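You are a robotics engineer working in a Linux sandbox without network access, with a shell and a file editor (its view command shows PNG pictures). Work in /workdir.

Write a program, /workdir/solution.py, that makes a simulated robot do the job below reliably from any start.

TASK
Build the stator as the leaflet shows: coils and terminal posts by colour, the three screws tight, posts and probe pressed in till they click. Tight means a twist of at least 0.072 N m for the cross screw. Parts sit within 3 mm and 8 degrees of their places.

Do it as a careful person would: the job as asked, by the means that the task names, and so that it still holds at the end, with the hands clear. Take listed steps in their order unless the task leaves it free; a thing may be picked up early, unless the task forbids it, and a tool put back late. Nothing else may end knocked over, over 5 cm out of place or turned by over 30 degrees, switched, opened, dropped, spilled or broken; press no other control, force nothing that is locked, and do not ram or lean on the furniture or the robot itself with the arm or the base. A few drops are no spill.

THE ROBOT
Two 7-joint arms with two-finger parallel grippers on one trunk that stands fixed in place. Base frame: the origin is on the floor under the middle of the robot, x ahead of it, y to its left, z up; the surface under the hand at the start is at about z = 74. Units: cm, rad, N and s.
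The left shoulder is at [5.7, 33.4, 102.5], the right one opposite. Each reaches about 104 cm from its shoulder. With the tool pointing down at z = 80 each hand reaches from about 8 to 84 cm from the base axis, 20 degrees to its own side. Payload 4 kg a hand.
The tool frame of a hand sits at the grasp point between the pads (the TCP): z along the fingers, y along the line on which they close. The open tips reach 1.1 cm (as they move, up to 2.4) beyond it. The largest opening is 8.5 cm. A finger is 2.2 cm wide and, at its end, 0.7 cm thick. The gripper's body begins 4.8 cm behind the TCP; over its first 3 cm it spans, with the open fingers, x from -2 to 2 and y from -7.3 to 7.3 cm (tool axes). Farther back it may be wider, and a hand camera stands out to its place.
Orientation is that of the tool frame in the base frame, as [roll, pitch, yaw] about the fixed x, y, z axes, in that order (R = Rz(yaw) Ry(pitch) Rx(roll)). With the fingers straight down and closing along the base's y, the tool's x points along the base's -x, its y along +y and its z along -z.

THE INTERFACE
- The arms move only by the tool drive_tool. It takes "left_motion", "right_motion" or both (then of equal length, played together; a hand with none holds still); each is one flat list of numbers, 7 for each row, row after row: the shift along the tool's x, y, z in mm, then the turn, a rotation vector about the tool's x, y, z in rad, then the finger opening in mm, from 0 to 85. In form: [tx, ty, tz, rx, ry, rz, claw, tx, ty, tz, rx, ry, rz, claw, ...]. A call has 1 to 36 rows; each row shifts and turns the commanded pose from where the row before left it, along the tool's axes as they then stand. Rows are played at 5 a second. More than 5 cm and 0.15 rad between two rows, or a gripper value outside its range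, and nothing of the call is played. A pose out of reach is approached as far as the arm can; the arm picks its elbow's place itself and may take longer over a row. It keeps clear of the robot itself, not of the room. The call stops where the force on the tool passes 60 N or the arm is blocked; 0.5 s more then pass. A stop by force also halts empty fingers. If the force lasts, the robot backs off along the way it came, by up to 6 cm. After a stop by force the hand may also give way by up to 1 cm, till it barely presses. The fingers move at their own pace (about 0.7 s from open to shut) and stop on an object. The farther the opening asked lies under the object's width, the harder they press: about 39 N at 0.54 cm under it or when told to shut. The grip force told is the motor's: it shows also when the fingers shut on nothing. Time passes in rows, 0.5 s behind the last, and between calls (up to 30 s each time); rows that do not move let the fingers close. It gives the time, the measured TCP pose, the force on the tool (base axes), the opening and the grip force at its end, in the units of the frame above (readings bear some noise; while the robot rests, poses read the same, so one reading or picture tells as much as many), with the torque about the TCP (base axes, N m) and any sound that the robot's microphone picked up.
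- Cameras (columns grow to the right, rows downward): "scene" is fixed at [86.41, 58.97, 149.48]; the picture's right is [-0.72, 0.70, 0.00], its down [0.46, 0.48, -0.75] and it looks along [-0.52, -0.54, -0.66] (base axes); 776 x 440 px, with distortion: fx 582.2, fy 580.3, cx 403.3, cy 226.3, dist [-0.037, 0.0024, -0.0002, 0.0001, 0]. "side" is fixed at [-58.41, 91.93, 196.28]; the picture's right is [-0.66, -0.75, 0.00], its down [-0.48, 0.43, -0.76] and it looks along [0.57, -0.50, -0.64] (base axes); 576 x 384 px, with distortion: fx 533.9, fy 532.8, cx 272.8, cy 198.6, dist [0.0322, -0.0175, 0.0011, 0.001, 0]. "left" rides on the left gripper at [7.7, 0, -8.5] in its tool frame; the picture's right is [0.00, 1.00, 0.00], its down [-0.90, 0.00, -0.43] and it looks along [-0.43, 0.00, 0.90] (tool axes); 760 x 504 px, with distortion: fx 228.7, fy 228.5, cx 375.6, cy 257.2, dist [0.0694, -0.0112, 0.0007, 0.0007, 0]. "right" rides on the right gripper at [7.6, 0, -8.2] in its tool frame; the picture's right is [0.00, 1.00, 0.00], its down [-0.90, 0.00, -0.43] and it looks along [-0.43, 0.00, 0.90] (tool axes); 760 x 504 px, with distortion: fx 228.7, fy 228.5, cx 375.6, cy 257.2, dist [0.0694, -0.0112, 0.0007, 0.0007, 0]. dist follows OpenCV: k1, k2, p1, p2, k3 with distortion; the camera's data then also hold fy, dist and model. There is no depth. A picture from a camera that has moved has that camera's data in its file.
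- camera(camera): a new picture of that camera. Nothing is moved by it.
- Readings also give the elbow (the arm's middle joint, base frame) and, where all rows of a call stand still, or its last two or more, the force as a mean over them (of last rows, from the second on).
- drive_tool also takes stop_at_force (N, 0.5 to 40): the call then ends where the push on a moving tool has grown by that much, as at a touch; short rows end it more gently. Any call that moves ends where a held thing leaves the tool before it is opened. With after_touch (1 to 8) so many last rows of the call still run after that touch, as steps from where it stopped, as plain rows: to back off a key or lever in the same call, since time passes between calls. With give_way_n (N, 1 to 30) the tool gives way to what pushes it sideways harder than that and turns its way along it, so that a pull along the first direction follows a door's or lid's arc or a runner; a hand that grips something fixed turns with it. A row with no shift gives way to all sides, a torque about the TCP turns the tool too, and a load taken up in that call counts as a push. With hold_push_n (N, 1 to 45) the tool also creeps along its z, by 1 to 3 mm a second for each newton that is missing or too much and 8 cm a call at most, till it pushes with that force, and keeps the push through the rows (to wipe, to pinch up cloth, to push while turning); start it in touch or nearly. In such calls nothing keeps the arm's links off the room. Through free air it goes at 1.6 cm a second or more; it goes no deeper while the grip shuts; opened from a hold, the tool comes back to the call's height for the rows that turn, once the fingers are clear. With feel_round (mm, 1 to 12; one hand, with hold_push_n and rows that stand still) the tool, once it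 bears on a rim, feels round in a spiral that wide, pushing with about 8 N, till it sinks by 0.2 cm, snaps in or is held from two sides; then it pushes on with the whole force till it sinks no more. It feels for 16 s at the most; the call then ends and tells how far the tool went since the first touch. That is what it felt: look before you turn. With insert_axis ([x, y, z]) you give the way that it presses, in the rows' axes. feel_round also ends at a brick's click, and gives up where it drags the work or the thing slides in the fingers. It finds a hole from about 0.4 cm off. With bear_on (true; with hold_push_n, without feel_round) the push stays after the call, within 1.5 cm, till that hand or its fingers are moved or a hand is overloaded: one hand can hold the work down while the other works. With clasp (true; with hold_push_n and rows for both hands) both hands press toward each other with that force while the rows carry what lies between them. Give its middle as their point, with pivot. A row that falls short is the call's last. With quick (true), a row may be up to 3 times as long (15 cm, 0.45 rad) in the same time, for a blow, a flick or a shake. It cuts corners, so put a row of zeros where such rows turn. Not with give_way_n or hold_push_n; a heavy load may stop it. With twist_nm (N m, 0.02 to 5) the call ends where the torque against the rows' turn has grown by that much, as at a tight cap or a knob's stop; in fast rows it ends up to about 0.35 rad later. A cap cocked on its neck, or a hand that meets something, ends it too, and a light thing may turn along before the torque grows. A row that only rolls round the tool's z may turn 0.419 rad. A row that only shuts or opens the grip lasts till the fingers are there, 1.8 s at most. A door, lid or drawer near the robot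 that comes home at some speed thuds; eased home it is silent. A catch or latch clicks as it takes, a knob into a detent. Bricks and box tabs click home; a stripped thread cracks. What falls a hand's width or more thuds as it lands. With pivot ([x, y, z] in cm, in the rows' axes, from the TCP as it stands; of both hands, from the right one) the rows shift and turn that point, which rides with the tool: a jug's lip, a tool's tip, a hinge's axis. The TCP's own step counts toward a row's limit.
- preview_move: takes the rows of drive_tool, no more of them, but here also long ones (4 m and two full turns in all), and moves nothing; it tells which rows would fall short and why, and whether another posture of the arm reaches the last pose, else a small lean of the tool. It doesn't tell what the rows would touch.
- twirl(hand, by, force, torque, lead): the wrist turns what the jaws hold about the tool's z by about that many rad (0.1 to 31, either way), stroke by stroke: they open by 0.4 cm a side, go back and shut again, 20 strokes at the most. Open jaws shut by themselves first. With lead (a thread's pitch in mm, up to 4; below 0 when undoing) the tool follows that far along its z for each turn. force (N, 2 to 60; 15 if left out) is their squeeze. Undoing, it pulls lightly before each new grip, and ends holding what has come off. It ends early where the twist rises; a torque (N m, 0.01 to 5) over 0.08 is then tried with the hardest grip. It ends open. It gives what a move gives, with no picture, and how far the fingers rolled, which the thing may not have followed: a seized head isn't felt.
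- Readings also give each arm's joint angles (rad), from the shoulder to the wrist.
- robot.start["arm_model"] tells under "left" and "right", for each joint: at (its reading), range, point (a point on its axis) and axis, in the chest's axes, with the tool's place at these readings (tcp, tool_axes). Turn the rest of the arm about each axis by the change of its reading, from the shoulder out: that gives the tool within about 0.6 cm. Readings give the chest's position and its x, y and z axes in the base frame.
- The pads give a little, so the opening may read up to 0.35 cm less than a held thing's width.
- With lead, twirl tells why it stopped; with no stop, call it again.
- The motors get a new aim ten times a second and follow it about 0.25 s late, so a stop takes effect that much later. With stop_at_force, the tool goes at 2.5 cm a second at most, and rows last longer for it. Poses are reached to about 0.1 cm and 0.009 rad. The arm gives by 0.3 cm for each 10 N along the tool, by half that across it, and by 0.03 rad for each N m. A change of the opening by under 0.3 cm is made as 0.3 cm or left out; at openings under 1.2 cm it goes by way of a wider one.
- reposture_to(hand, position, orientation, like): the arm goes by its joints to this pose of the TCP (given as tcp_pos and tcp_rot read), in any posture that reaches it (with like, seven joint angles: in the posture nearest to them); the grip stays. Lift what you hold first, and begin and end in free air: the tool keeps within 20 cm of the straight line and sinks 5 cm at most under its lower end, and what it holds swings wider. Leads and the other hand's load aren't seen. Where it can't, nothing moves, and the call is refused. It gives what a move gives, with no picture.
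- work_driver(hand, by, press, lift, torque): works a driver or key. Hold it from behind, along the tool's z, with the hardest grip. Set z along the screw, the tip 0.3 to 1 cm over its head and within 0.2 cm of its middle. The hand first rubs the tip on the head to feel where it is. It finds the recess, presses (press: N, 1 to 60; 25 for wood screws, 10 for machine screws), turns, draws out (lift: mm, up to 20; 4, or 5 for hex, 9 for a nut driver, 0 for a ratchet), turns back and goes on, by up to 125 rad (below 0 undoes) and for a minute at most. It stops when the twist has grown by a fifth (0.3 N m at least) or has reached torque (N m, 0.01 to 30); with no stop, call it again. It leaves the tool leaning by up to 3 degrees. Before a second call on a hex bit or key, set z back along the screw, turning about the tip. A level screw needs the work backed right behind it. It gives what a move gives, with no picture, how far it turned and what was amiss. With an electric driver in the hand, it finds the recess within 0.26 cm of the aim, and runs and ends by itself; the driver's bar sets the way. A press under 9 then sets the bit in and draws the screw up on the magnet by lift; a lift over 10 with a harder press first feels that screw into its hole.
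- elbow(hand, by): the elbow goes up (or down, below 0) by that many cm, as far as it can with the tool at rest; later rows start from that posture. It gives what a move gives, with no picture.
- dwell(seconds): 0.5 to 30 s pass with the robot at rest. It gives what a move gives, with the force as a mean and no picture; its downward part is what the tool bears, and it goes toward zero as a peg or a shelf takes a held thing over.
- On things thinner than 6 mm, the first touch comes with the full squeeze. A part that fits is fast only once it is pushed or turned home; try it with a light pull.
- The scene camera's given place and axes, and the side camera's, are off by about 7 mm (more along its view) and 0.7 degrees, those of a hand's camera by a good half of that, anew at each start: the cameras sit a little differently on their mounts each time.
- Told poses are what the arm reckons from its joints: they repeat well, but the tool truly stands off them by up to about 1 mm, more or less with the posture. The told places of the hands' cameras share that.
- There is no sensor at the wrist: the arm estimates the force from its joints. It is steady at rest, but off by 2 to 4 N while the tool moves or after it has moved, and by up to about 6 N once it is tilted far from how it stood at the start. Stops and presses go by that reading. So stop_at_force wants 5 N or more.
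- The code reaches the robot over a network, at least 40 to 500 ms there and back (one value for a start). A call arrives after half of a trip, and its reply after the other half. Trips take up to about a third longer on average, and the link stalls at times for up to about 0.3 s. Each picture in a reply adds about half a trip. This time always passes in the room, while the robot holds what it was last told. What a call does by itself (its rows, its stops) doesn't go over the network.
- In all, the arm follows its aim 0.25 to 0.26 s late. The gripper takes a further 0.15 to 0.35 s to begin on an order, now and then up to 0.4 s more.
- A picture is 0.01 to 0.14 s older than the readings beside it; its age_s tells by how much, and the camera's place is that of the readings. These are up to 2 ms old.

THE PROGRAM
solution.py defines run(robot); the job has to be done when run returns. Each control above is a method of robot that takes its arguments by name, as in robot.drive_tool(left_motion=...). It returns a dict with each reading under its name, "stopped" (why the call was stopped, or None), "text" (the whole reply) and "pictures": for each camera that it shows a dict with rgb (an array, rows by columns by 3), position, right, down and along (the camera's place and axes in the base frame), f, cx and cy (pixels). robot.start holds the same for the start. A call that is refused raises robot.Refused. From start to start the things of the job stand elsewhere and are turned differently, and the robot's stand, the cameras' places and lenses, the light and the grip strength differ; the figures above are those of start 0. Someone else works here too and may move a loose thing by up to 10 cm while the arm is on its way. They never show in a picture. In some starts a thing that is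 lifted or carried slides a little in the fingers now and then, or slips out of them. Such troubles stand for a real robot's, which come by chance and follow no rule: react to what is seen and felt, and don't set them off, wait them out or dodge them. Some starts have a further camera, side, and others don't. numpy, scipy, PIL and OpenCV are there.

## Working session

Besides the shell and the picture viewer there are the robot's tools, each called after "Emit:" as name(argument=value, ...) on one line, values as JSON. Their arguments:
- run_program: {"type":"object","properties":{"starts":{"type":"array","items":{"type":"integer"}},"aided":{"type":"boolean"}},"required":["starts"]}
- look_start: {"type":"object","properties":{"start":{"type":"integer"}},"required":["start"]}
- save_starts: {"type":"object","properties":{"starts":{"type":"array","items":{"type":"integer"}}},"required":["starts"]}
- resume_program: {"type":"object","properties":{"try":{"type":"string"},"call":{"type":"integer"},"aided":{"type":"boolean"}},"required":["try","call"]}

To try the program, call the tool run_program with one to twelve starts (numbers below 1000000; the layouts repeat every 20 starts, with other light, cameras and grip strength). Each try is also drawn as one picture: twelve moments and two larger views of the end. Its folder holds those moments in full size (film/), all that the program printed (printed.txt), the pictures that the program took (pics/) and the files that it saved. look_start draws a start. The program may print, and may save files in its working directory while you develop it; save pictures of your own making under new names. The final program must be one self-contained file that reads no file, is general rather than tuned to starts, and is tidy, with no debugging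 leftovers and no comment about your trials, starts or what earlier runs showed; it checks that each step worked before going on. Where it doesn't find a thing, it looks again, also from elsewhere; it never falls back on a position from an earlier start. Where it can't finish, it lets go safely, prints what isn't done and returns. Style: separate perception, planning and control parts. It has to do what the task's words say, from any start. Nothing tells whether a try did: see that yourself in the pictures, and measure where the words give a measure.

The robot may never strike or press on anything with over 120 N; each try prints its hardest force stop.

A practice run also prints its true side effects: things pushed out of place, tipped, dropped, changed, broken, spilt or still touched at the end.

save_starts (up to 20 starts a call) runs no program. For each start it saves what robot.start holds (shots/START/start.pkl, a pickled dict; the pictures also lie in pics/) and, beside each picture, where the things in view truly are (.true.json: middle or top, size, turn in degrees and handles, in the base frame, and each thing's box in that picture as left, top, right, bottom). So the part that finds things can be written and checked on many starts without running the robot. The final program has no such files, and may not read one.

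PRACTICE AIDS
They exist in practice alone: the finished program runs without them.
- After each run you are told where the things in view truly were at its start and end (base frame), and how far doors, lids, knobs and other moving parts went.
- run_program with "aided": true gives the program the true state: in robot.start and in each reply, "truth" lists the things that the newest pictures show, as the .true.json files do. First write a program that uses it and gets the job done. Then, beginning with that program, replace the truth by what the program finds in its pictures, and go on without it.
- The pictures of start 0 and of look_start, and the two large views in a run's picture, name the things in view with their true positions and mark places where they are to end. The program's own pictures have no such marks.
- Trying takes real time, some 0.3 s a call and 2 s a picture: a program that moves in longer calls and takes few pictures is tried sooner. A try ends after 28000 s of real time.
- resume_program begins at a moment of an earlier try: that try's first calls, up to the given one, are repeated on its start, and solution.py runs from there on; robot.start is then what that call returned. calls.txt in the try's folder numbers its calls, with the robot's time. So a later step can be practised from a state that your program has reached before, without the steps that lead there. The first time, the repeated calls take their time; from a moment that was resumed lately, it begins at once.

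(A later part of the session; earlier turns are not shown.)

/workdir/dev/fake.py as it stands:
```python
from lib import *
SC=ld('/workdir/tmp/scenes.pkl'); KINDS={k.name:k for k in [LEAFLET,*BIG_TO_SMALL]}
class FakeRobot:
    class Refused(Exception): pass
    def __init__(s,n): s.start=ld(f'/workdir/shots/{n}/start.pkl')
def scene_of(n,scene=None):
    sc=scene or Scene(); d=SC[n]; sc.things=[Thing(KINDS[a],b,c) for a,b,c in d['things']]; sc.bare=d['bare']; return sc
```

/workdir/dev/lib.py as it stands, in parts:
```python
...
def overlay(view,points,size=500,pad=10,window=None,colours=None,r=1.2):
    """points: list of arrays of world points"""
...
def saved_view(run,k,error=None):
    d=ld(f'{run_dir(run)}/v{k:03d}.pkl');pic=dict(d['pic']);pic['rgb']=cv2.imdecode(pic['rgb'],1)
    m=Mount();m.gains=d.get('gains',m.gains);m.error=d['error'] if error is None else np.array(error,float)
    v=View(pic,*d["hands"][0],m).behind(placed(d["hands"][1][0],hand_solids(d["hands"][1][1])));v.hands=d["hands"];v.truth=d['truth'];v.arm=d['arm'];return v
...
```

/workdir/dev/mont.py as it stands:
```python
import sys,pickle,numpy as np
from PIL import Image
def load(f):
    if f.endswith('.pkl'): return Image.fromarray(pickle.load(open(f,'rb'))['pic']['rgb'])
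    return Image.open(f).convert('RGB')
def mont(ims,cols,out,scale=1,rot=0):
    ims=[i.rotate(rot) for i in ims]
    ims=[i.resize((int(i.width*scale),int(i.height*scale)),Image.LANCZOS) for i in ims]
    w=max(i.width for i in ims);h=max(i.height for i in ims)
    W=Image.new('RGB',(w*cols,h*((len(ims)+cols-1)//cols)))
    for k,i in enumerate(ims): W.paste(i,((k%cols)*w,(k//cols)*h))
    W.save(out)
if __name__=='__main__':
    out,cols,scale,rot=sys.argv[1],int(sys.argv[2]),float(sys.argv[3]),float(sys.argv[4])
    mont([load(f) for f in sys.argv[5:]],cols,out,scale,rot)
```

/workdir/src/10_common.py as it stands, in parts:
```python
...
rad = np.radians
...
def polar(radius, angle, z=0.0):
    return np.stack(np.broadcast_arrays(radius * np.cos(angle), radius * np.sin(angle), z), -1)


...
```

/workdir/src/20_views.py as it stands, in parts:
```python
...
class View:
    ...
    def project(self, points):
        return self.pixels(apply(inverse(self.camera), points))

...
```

```bash
cd /workdir && cat dev/lib.py && cat dev/hooks.py && ls runs | tail -30 && grep -h -E "DROPPED|COILVIEW" runs/037_start5/log.txt | head -20
```

```text
import glob,pickle,json,sys,time
sys.path.insert(0,'/workdir/dev')
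for _f in sorted(glob.glob('/workdir/src/*.py')): exec(compile(open(_f).read(),_f,'exec'),globals())
from PIL import Image
from mont import mont
np.set_printoptions(precision=3,suppress=True,linewidth=170)
def ld(f): return pickle.load(open(f,'rb'))
def start_view(s,n):
    st=ld(f'/workdir/shots/{s}/start.pkl')
    tool=frame(Rotation.from_euler('xyz',st[n+'_tcp_rot']).as_matrix(),st[n+'_tcp_pos'])
    return View(st['pictures'][n],tool,st[n+'_finger_gap'],Mount())
def start_truth(s):
    seen={}
    for f in sorted(glob.glob(f'/workdir/shots/{s}/pics/*.true.json')):
        for t in json.load(open(f))['things']: seen[(t['name'],tuple(t['centre']))]=t
    return list(seen.values())
def old_view(f,mount):
    d=ld(f); return View(d['pic'],frame(d['R'],d['p']),d['gap'],mount)
def overlay(view,points,size=500,pad=10,window=None,colours=None,r=1.2):
    """points: list of arrays of world points"""
    uvs=[view.project(p) for p in points]
    if window is None:
        al=np.concatenate(uvs); lo=al.min(0)-pad;hi=al.max(0)+pad
    else: lo,hi=np.array(window[:2],float),np.array(window[2:],float)
    s=size/max(hi-lo); wh=np.ceil((hi-lo)*s).astype(int) if window is not None else (size,size)
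    if window is None: lo=(lo+hi)/2-size/s/2
    im=cv2.warpAffine(np.clip(view.image,0,255).astype(np.uint8),np.array([[s,0,-lo[0]*s],[0,s,-lo[1]*s]]),tuple(map(int,wh)),flags=cv2.INTER_CUBIC)
    cols=colours or [(255,0,255),(0,255,255),(255,128,0),(0,0,0),(255,255,255),(255,0,0),(0,0,255)]
    for k,uv in enumerate(uvs):
        for p in (uv-lo)*s:
            if np.abs(p).max()<5000: cv2.circle(im,(int(p[0]*16),int(p[1]*16)),int(r*16),cols[k%len(cols)],-1,cv2.LINE_AA,4)
    return Image.fromarray(im)
def outline_points(view,outline,pose):
    e=outline(apply(inverse(pose),view.eye));p=apply(pose,e.points);return p[view.sees(p)]
def pattern_points(pattern,pose): return [apply(pose,p) for _,p in pattern.marks]
def run_dir(n): return sorted(glob.glob(f'/workdir/runs/{n:03d}_*'))[0] if isinstance(n,int) else n
def saved_view(run,k,error=None):
    d=ld(f'{run_dir(run)}/v{k:03d}.pkl');pic=dict(d['pic']);pic['rgb']=cv2.imdecode(pic['rgb'],1)
    m=Mount();m.gains=d.get('gains',m.gains);m.error=d['error'] if error is None else np.array(error,float)
    v=View(pic,*d["hands"][0],m).behind(placed(d["hands"][1][0],hand_solids(d["hands"][1][1])));v.hands=d["hands"];v.truth=d['truth'];v.arm=d['arm'];return v
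def crop(v,window=(230,120,530,380),size=450): return overlay(v,[],size,window=window)
SURVEYS={int(d.split('start')[1]):d for d in glob.glob('/workdir/runs/02[01]_start*')}
SURVEYS.update({7:'/workdir/runs/023_start7',14:'/workdir/runs/023_start14'})
def survey(s,calibrated=True):
    vs=[saved_view(SURVEYS[s],k) for k in range(1,9)]
    for g in (vs[:4],vs[4:]):
        m=Mount()
        for v in g: v.mount=m
        if calibrated:
            calibrate_colours(g);calibrate_by_pads(g[::2])
    return vs
def all_truth(vs):
    return list({(t['name'],tuple(t['centre'])):t for v in vs for t in v.truth}.values())
def scatter(groups,title,size=330,lim=(0,1,0,1)):
    im=np.full((size,size,3),255,np.uint8)
    for t in np.linspace(0,1,11):
        cv2.line(im,(int(t*(size-1)),0),(int(t*(size-1)),size),(225,225,225));cv2.line(im,(0,int(t*(size-1))),(size,int(t*(size-1))),(225,225,225))
    for pts,c in groups:
        for x,y in pts: cv2.circle(im,(int((x-lim[0])/(lim[1]-lim[0])*(size-1)),int((1-(y-lim[2])/(lim[3]-lim[2]))*(size-1))),2,c,-1)
    cv2.putText(im,title,(5,15),0,.5,(0,0,0));cv2.rectangle(im,(0,0),(size-1,size-1),(0,0,0));return Image.fromarray(im)


import pickle as _pickle
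np.set_printoptions(precision=2, suppress=True, linewidth=200)
_count = [0, 0, 0.0]
_log = open("log.txt", "w", buffering=1)
def note(*a): print(f"[{_count[1]} t={_count[2]:.0f} v{_count[0]}]", *a, file=_log)
_call = Rig.call
def _logged(self, control, **arguments):
    try:
        reply = _call(self, control, **arguments)
    except Refusal as e:
        note(f"   {control} REFUSED {e}", arguments.get("hand"), np.array(arguments.get("like", [])))
        raise
    except Lost as e:
        _count[1] += 1; note("   LOST in", control, e.thing.kind.name, e.thing.middle, [a.gap for a in self.arms])
        raise
    _count[1] += 1; _count[2] = reply.get("clock") or _count[2]
    self.last = reply
    extra = [l for l in reply["text"].splitlines() if l.strip() and not re.match(r"(clock|left_|right_|chest|(left|right) joints allow)", l)]
    extra = [l for l in extra if not reply["stopped"] or reply["stopped"] not in l]
    if control != "camera" and (reply["stopped"] or extra):
        note(f"   {control}: {str(reply['stopped']).split('; the commanded')[0]} | {' '.join(extra)[:420]}")
    return reply
Rig.call = _logged
_look = Arm.look
def _saving(self):
    view = _look(self)
    _count[0] += 1
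    r = self.rig.last
    pic = dict(r["pictures"][self.name])
    pic["rgb"] = cv2.imencode(".png", pic["rgb"])[1]
    hands = [(view.tool, view.gap), (self.other.pose, self.other.gap)]
    _pickle.dump(dict(pic=pic, hands=hands, error=self.mount.error.copy(), gains=self.mount.gains, truth=r.get("truth"), arm=self.name, joints=[a.joints for a in self.rig.arms], call=_count[1]), open(f"v{_count[0]:03d}.pkl", "wb"))
    return view
Arm.look = _saving
_KINDS = {k.name: k for k in [LEAFLET, *BIG_TO_SMALL]}
_STATE = None
def _plain(t): return t and {**t.__dict__, "kind": t.kind.name}
def _thing(d): return d and Thing(**{**d, "kind": _KINDS[d["kind"]]})
_HOLES = SCREW_HOLES + CLICK_HOLES
def note_truth(rig, thing):
    ts = [t for t in rig.last.get("truth") or [] if thing.kind.name.split()[-1] in t["name"] and distance(t["centre"], thing.middle) < 3]
    if ts:
        t = min(ts, key=lambda t: np.linalg.norm(t["centre"] - thing.middle))
        note("   truth", t["name"], np.array(t["centre"]) - thing.middle, "tilt", t["tilt"])
def checkpoint(job, steps=()):
    sc, h = job.scene, job.handler
    m = h.meeting and {**h.meeting.__dict__, **{k: {**getattr(h.meeting, k).__dict__} for k in ("waist", "level", "head", "above")}}
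    for k in ("level", "above") if m else (): m[k]["arm"] = m[k]["arm"].name
    state = dict(things=[_plain(t) for t in sc.things], fitted=[_plain(t) for t in sc.fitted], bare=np.packbits(sc.bare), bench=sc.bench, count=_count[:],
                 arms=[dict(error=a.mount.error, gains=a.mount.gains, readings=a.mount.readings[-8:], load=_plain(a.load), claw=a.claw) for a in job.rig.arms],
                 left=len(steps), pegs={_HOLES.index(k): sc.fitted.index(v) for k, v in job.pegs.items()}, turned={_HOLES.index(k): v for k, v in job.turned.items()},
                 homes={k.name: v for k, v in h.homes.items()}, meeting=m)
    _pickle.dump(state, open(f"cp_{_count[1]}.pkl", "wb"))
    note("CHECKPOINT next:", steps[0][0] if steps else "-")
def restore(job, steps):
    if not _STATE: return steps
    import base64, zlib
    state = _pickle.loads(zlib.decompress(base64.b64decode(_STATE))); sc = job.scene
    sc.things, sc.fitted = [[_thing(d) for d in state[k]] for k in ("things", "fitted")]
    sc.bare = np.unpackbits(state["bare"])[:sc.bare.size].reshape(sc.bare.shape).astype(bool); sc.bench = state["bench"]
    _count[1:] = state["count"][1:]
    for a, d in zip(job.rig.arms, state["arms"]):
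        a.mount.error, a.mount.gains, a.mount.readings, a.load, a.claw = d["error"], d["gains"], d["readings"], _thing(d["load"]), d["claw"]
    job.pegs = {_HOLES[k]: sc.fitted[v] for k, v in state.get("pegs", {}).items()}
    job.turned.update({_HOLES[k]: v for k, v in state.get("turned", {}).items()})
    job.handler.homes = {_KINDS[k]: v for k, v in state.get("homes", {}).items()}
    m = state.get("meeting")
    if m:
        for k in ("level", "above"): m[k] = Stance(**{**m[k], "arm": getattr(job.rig, m[k]["arm"])})
        job.handler.meeting = Meeting(**{**m, "waist": Grasp(**m["waist"]), "head": Grasp(**m["head"])})
    return steps[len(steps) - state.get("left", len(steps) - len(sc.fitted) - 1):]
030_start0
031_start0
032_start0
033_start0
034_start0
035_start0
035_start1
035_start14
035_start16
035_start18
035_start19
035_start2
035_start5
035_start6
035_start7
036_start1
036_start14
036_start15
036_start2
036_start3
036_start4
036_start5
036_start8
036_start9
037_start10
037_start13
037_start15
037_start5
037_start7
037_start8
[569 t=1094 v50] DROPPED {'name': 'red stator coil', 'centre': [52.2, 51.8, 75.4], 'size': [2.8, 4.1, 6.2], 'yaw': -49.0, 'tilt': 90, 'foot_top_z': [74.0, 76.8]} 22.2
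[571 t=1102 v51] COILVIEW red stator coil [52.2, 51.8, 75.4]
[573 t=1111 v52] COILVIEW red stator coil [52.2, 51.8, 75.4]
[575 t=1114 v53] COILVIEW red stator coil [52.2, 51.8, 75.4]
[589 t=1135 v55] DROPPED {'name': 'red stator coil', 'centre': [66.1, 43.8, 75.4], 'size': [2.8, 4.1, 6.2], 'yaw': 99.0, 'tilt': 90, 'foot_top_z': [72.9, 77.9]} 3.4
[591 t=1146 v56] COILVIEW red stator coil [66.1, 43.8, 75.4]
[593 t=1149 v57] COILVIEW red stator coil [66.1, 43.8, 75.4]
[595 t=1157 v58] COILVIEW red stator coil [66.1, 43.8, 75.4]
[607 t=1179 v60] DROPPED {'name': 'yellow stator coil', 'centre': [76.0, 50.3, 75.4], 'size': [2.8, 4.1, 6.2], 'yaw': -3.0, 'tilt': 90, 'foot_top_z': [73.8, 76.9]} 17.3
[609 t=1182 v61] COILVIEW yellow stator coil [76.0, 50.3, 75.4]
[611 t=1191 v62] COILVIEW yellow stator coil [76.0, 50.3, 75.4]
[613 t=1194 v63] COILVIEW yellow stator coil [76.0, 50.3, 75.4]
[627 t=1218 v65] DROPPED {'name': 'yellow stator coil', 'centre': [61.5, 24.8, 75.4], 'size': [2.8, 4.1, 6.2], 'yaw': -72.0, 'tilt': 90, 'foot_top_z': [73.8, 76.9]} 4.5
[629 t=1224 v66] COILVIEW yellow stator coil [61.5, 24.8, 75.4]
[631 t=1227 v67] COILVIEW yellow stator coil [61.5, 24.8, 75.4]
[633 t=1234 v68] COILVIEW yellow stator coil [61.5, 24.8, 75.4]
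[645 t=1256 v70] DROPPED {'name': 'blue stator coil', 'centre': [67.7, 42.7, 77.3], 'size': [2.8, 4.1, 6.2], 'yaw': 100.0, 'tilt': 35, 'foot_top_z': [73.9, 80.7]} 5.7
[647 t=1267 v71] COILVIEW blue stator coil [67.7, 42.7, 77.3]
[649 t=1270 v72] COILVIEW blue stator coil [67.7, 42.7, 77.3]
[651 t=1277 v73] COILVIEW blue stator coil [67.7, 42.7, 77.3]
```

```bash
cd /workdir && cat dev/dry.py && cat dev/exp/e14.py
```

```text
"""Kinematic dry run of the whole job on surveyed layouts (no pictures, no physics): dry.py layouts..."""
from fake import *
import lib
LOG=[]
def _note(*a):
    if a[0] in ('pick','SETBACK','put down','aim','SETBACK in recovery'): LOG.append(a)
lib.note=_note; lib.note_truth=lambda *a:None
class Kin(FakeRobot):
    def __init__(s,n):
        super().__init__(n); s.t=0
    def bind(s,rig): s.rig=rig; s.state={a.name:[a.pose.copy(),a.joints.copy(),a.gap] for a in rig.arms}
    def reply(s,**k):
        r=dict(stopped=None,text='',**k)
        for n,(p,q,g) in s.state.items():
            with warnings.catch_warnings():
                warnings.simplefilter('ignore'); e=Rotation.from_matrix(p[:3,:3]).as_euler('xyz')
            r.update({n+'_tcp_pos':p[:3,3],n+'_tcp_rot':e,n+'_joint angles':q,n+'_ft_force':[0,0,0],n+'_finger_gap':g})
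        return r
    def drive_tool(s,left_motion=None,right_motion=None,**o):
        n='left' if left_motion else 'right'; st=s.state[n]; arm=getattr(s.rig,n)
        for row in np.reshape(left_motion or right_motion,(-1,7)):
            assert np.linalg.norm(row[:3])<=50 and np.linalg.norm(row[3:6])<=.15
            st[0]=st[0]@shift(*row[:3]/10)@turn(*row[3:6]); q,ok=arm.kinematics.solve(st[0],st[1],8); st[1]=q[0]; s.t+=.2
            if not ok[0]: LOG.append(('SHORT',n,st[0][:3,3].round()))
        if not arm.load: st[2]=row[6]/10
        s.t+=.7
        if 'give_way_n' in o: s.rig.clicks+=1
        return s.reply()
    def reposture_to(s,hand,position,orientation,like):
        st=s.state[hand]; s.t+=hop_time(st[1],np.array(like)); st[0]=frame(Rotation.from_euler('xyz',orientation).as_matrix(),position); st[1]=np.array(like); return s.reply()
    def work_driver(s,**k): s.t+=80; r=s.reply(turned=20); r['stopped']='twist'; return r
def close_on(self,w): self.claw=max(w-.8,0); self.gap=self.rig.robot.state[self.name][2]=w; return True
def touch(self,tool,first,last): self.glide(tool,1.0); self.rig.robot.t+=4; return 0.0
Arm.close_on=close_on; Arm.touch=touch
class V:
    def behind(s,x): return s
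Arm.look=lambda s:V()
Lookout.confirm=lambda s,v,t:True; Lookout.check_load=lambda s,a:None; lib.Job.lower_peg=staticmethod(lambda a,t,d:(a.glide(t),True)[1]); Lookout.check_housing=lambda s,v:None; Lookout.check_seat=lambda s,*a:None; Lookout.review_housing=lambda s:None
def follow(s,t): s.scene.things.append(Thing(t.kind,upright(*t.middle[:2],74,1.0)@t.kind.rest))
Lookout.follow=follow; Lookout.search=lambda *a:None
lib.bit_in_view=lambda v,p:Fit(p,1,None)
def dry(n,change=None):
    LOG.clear(); t=time.time(); r=Kin(n); job=Job(r); r.bind(job.rig); scene_of(n,job.scene)
    if change: change(job.scene)
    for a in job.rig.arms: a.grip(2.0); job.mover.park(a)
    steps=job.steps()[1:]; lib.TRIES=2
    while steps and job.attempt(*steps[0]): steps.pop(0)
    out=[]
    for a in LOG:
        if a[0]=='pick': out.append(a[1].replace(' coil','C').replace(' post','P').replace('screwdriver','DRV')[-4:].strip()+a[2][0].upper())
        elif a[0]=='put down': out.append('(down)')
        elif a[0]=='aim': out.append(f'<{a[3]:.0f}>')
        else: out.append(str(a))
    print(n,f'sim {r.t:.0f} cpu {time.time()-t:.0f}','LEFT '+steps[0][0] if steps else 'ok',' '.join(out)[:700],flush=True)
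if __name__=='__main__':
    for n in sys.argv[1:]: dry(int(n))


def run(robot):
    job = Job(robot); sc, h, lk, mv = job.scene, job.handler, job.lookout, job.mover
    rng = np.random.default_rng(int(abs(robot.start["left_tcp_pos"][0] * 100)))
    job.attempt("survey", lk.survey)
    mode = [0]
    close_on = Arm.close_on
    def closing(arm, width):
        if width < 0.5:
            if mode[0] in (1, 3):
                arm.drive([raised(arm.pose, -0.13)] * 2)
            if mode[0] in (2, 3):
                arm.grip(0.65)
        return close_on(arm, width)
    Arm.close_on = closing
    def truth_of(name, near):
        ts = [t for t in job.rig.last.get("truth") or [] if t["name"].endswith(name)]
        return min(ts, key=lambda t: distance(t["centre"], near), default=None)
    def screw_test():
        things = lk.find(SCREWS)
        picks = [p for arm in job.rig.arms for t in things for p in plan_picks(arm, mv.planner(arm, t), t, waist_grasps(t, arm.kinematics.shoulder))]
        if not picks:
            return h.restage(things)
        plan = mv.handiest([replace(p, cost=p.cost + 0.3 * rng.random()) for p in picks])
        take = h.take
        def taking(arm, thing, grasp):
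            t = truth_of("cross screw", thing.middle)
            err = t and apply(inverse(thing.pose), t["centre"]) - [0, 0, 1]
            try:
                take(arm, thing, grasp); ok = True
            except Setback:
                ok = False
                raise
            finally:
                note("TEST", mode[0], ok, arm.name, "err", err, t and t["tilt"], "gap", arm.gap)
                mode[0] = (mode[0] + 1) % 4
        h.take = taking
        try:
            if h.pick(plan):
                arm = plan.arm
                held = arm.held
                poses = [upright(*held.middle[:2], sc.bench, rng.uniform(-.5, .5)) @ upright(0, 0, 0, np.arctan2(held.pose[1, 2], held.pose[0, 2])) @ SCREWS.rest]
                if not h.put_down(arm, poses):
                    h.set_aside(arm)
        finally:
            h.take = take
    for i in range(34):
        try:
            screw_test()
        except Setback as e:
            note("SETBACK", e)
            if isinstance(e, Missing): break
            with contextlib.suppress(Setback): h.free_hands()
    Arm.close_on = close_on
    for thing in [t for k in COILS.values() for t in sc.loose(k)]:
        try:
            plan = mv.handiest([p for arm in job.rig.arms for p in plan_picks(arm, mv.planner(arm, thing), thing, COIL_GRASPS)])
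            if not plan or not (h.pick(plan) or h.pick(plan)): continue
            arm = plan.arm
            spots = sc.free_spots(4); spots = spots[distance(spots, arm.kinematics.shoulder) < 65]
            spot = spots[np.argsort(sc.risk(spots) + rng.random(len(spots)) * .5)[0]]
            st = plan_stance(arm, mv.planner(arm), [arm.tool_for(upright(*spot, y) @ resting(thing.kind, False)) for y in np.arange(6)], 4, 9)
            mv.go_over(st, rng.uniform(7, 13))
            arm.load = None
            d = polar(rng.uniform(.5, 2.5), rng.uniform(0, 6.3))
            ps = [shift(*d * k) @ arm.pose for k in (1, 2, 3, 4)]
            arm.drive(ps, 5.0)
            arm.grip(2.0)
            lk.look_at(spot, 26)
            ts = [t for t in job.rig.last["truth"] if t["name"].startswith(thing.kind.name.split()[0] + " stator")]
            t = min(ts, key=lambda t: distance(t["centre"], spot) + 30 * (t["tilt"] < 10))
            note("DROPPED", t, round(float(distance(t["centre"], spot)), 1))
            if t["tilt"] > 10:
                for side, depth in ((0, 18), (1, 11), (2, 11)):
                    lk.look_at(np.array(t["centre"]), depth, side); note("COILVIEW", t["name"], t["centre"])
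            sc.things.append(Thing(RING, shift(*t["centre"][:2], sc.bench), 0.1))
        except Setback as e:
            note("SETBACK", e)
    job.finish()
```

```bash
cd /workdir && cat > dev/t40.py <<'E'
from lib import *
import re,ast
def drops():
    out=[]
    for d in sorted(glob.glob('/workdir/runs/037_start*')):
        cur=None
        for l in open(d+'/log.txt'):
            m=re.match(r'\[\d+ t=\d+ v(\d+)\] DROPPED (\{.*\})',l)
            if m: cur=dict(dir=d,t=ast.literal_eval(m[2]),views=[],far=int(m[1])); out.append(cur)
            m=re.match(r'\[\d+ t=\d+ v(\d+)\] COILVIEW',l)
            if m: cur['views'].append(int(m[1]))
    return out
if __name__=='__main__':
    D=drops(); ims=[]
    for i,c in enumerate(D): print(i,c['dir'][-8:],c['t']['name'][:4],c['t']['centre'],c['t']['yaw'],c['t']['tilt'],c['t']['foot_top_z'],c['views'])
    for i in map(int,sys.argv[1:]):
        c=D[i]
        for k in c['views']:
            v=saved_view(c['dir'],k); p=np.array(c['t']['centre']); uv=v.project(p); r=4.5*229/np.linalg.norm(p-v.eye)
            ims.append(overlay(v,[p[None],p[None]+polar(3,rad(c['t']['yaw']))],300,window=(*(uv-r),*(uv+r))))
    if ims: mont(ims,6).save('/workdir/tmp/m.png')
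E
cat dev/mont.py; cd dev && python t40.py
```

```text
import sys,pickle,numpy as np
from PIL import Image
def load(f):
    if f.endswith('.pkl'): return Image.fromarray(pickle.load(open(f,'rb'))['pic']['rgb'])
    return Image.open(f).convert('RGB')
def mont(ims,cols,out,scale=1,rot=0):
    ims=[i.rotate(rot) for i in ims]
    ims=[i.resize((int(i.width*scale),int(i.height*scale)),Image.LANCZOS) for i in ims]
    w=max(i.width for i in ims);h=max(i.height for i in ims)
    W=Image.new('RGB',(w*cols,h*((len(ims)+cols-1)//cols)))
    for k,i in enumerate(ims): W.paste(i,((k%cols)*w,(k//cols)*h))
    W.save(out)
if __name__=='__main__':
    out,cols,scale,rot=sys.argv[1],int(sys.argv[2]),float(sys.argv[3]),float(sys.argv[4])
    mont([load(f) for f in sys.argv[5:]],cols,out,scale,rot)
0 _start10 red  [78.8, 27.3, 75.4] -96.0 90 [73.8, 76.9] [51, 52, 53]
1 _start10 red  [59.7, 28.2, 75.4] 131.0 90 [73.8, 76.9] [56, 57, 58]
2 _start10 yell [65.0, 32.0, 75.4] -44.0 90 [73.8, 76.9] [61, 62, 63]
3 _start10 yell [67.9, 26.9, 75.4] -144.0 90 [73.8, 76.9] [66, 67, 68]
4 _start10 blue [66.8, -9.9, 75.4] 104.0 90 [72.9, 77.9] [71, 72, 73]
5 _start10 blue [50.4, -23.1, 75.4] 155.0 90 [72.9, 77.9] [76, 77, 78]
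6 _start13 red  [44.2, 24.9, 75.4] -23.0 90 [73.8, 76.9] [51, 52, 53]
7 _start13 red  [31.9, -7.5, 75.4] 25.0 90 [73.8, 76.9] [56, 57, 58]
8 _start13 yell [48.8, 33.3, 75.4] 155.0 90 [74.0, 76.8] [61, 62, 63]
9 _start13 yell [70.6, 50.0, 75.4] 137.0 90 [73.8, 76.9] [66, 67, 68]
10 _start13 blue [61.5, -14.6, 75.6] -86.0 86 [73.9, 77.4] [71, 72, 73]
11 _start13 blue [39.8, 54.0, 75.4] 81.0 90 [72.9, 77.9] [76, 77, 78]
12 _start15 red  [54.8, 26.4, 75.4] -23.0 90 [72.9, 77.9] [51, 52, 53]
13 _start15 red  [51.4, 27.9, 75.4] 160.0 90 [72.9, 77.9] [56, 57, 58]
14 _start15 yell [55.6, 39.3, 75.4] 41.0 90 [72.9, 77.9] [61, 62, 63]
15 _start15 yell [55.6, 39.3, 75.4] 41.0 90 [72.9, 77.9] [67, 68, 69]
16 _start15 blue [60.2, 26.7, 75.4] -170.0 90 [72.9, 77.9] [72, 73, 74]
17 7_start5 red  [52.2, 51.8, 75.4] -49.0 90 [74.0, 76.8] [51, 52, 53]
18 7_start5 red  [66.1, 43.8, 75.4] 99.0 90 [72.9, 77.9] [56, 57, 58]
19 7_start5 yell [76.0, 50.3, 75.4] -3.0 90 [73.8, 76.9] [61, 62, 63]
20 7_start5 yell [61.5, 24.8, 75.4] -72.0 90 [73.8, 76.9] [66, 67, 68]
21 7_start5 blue [67.7, 42.7, 77.3] 100.0 35 [73.9, 80.7] [71, 72, 73]
22 7_start5 blue [77.5, 21.5, 75.4] -84.0 90 [73.8, 76.9] [76, 77, 78]
23 7_start7 red  [52.5, 50.3, 75.4] 128.0 90 [73.8, 76.9] [51, 52, 53]
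24 7_start7 red  [53.3, 31.3, 75.4] -133.0 90 [74.0, 76.8] [56, 57, 58]
25 7_start7 yell [64.7, 31.1, 75.4] -60.0 90 [73.8, 76.9] [63, 64, 65]
26 7_start7 blue [71.7, 48.9, 75.4] 108.0 90 [73.8, 76.9] [68, 69, 70]
27 7_start7 blue [70.0, 27.3, 75.4] 98.0 90 [73.8, 76.9] [73, 74, 75]
28 7_start8 red  [39.1, -20.0, 75.9] 102.0 80 [73.8, 78.0] [52, 53, 54]
29 7_start8 red  [67.5, 40.3, 75.4] -70.0 90 [72.9, 77.9] [57, 58, 59]
30 7_start8 yell [64.2, 29.8, 75.4] -30.0 90 [74.0, 76.8] [62, 63, 64]
31 7_start8 yell [54.1, 46.5, 75.4] 99.0 90 [72.9, 77.9] [67, 68, 69]
32 7_start8 blue [34.2, 63.2, 75.4] -100.0 90 [72.9, 77.9] [72, 73, 74]
33 7_start8 blue [64.9, -37.3, 75.4] -33.0 90 [72.9, 77.9] [77, 78, 79]
```

```bash
cd /workdir/dev && sed -i "s#mont(ims,6).save('/workdir/tmp/m.png')#mont(ims,6,'/workdir/tmp/m.png')#; s#^    for i,c in enumerate(D): print#    for i,c in enumerate(D if len(sys.argv)<2 else []): print#" t40.py && python t40.py 0 2 4 12 17 8
```

```text
(no output)
```

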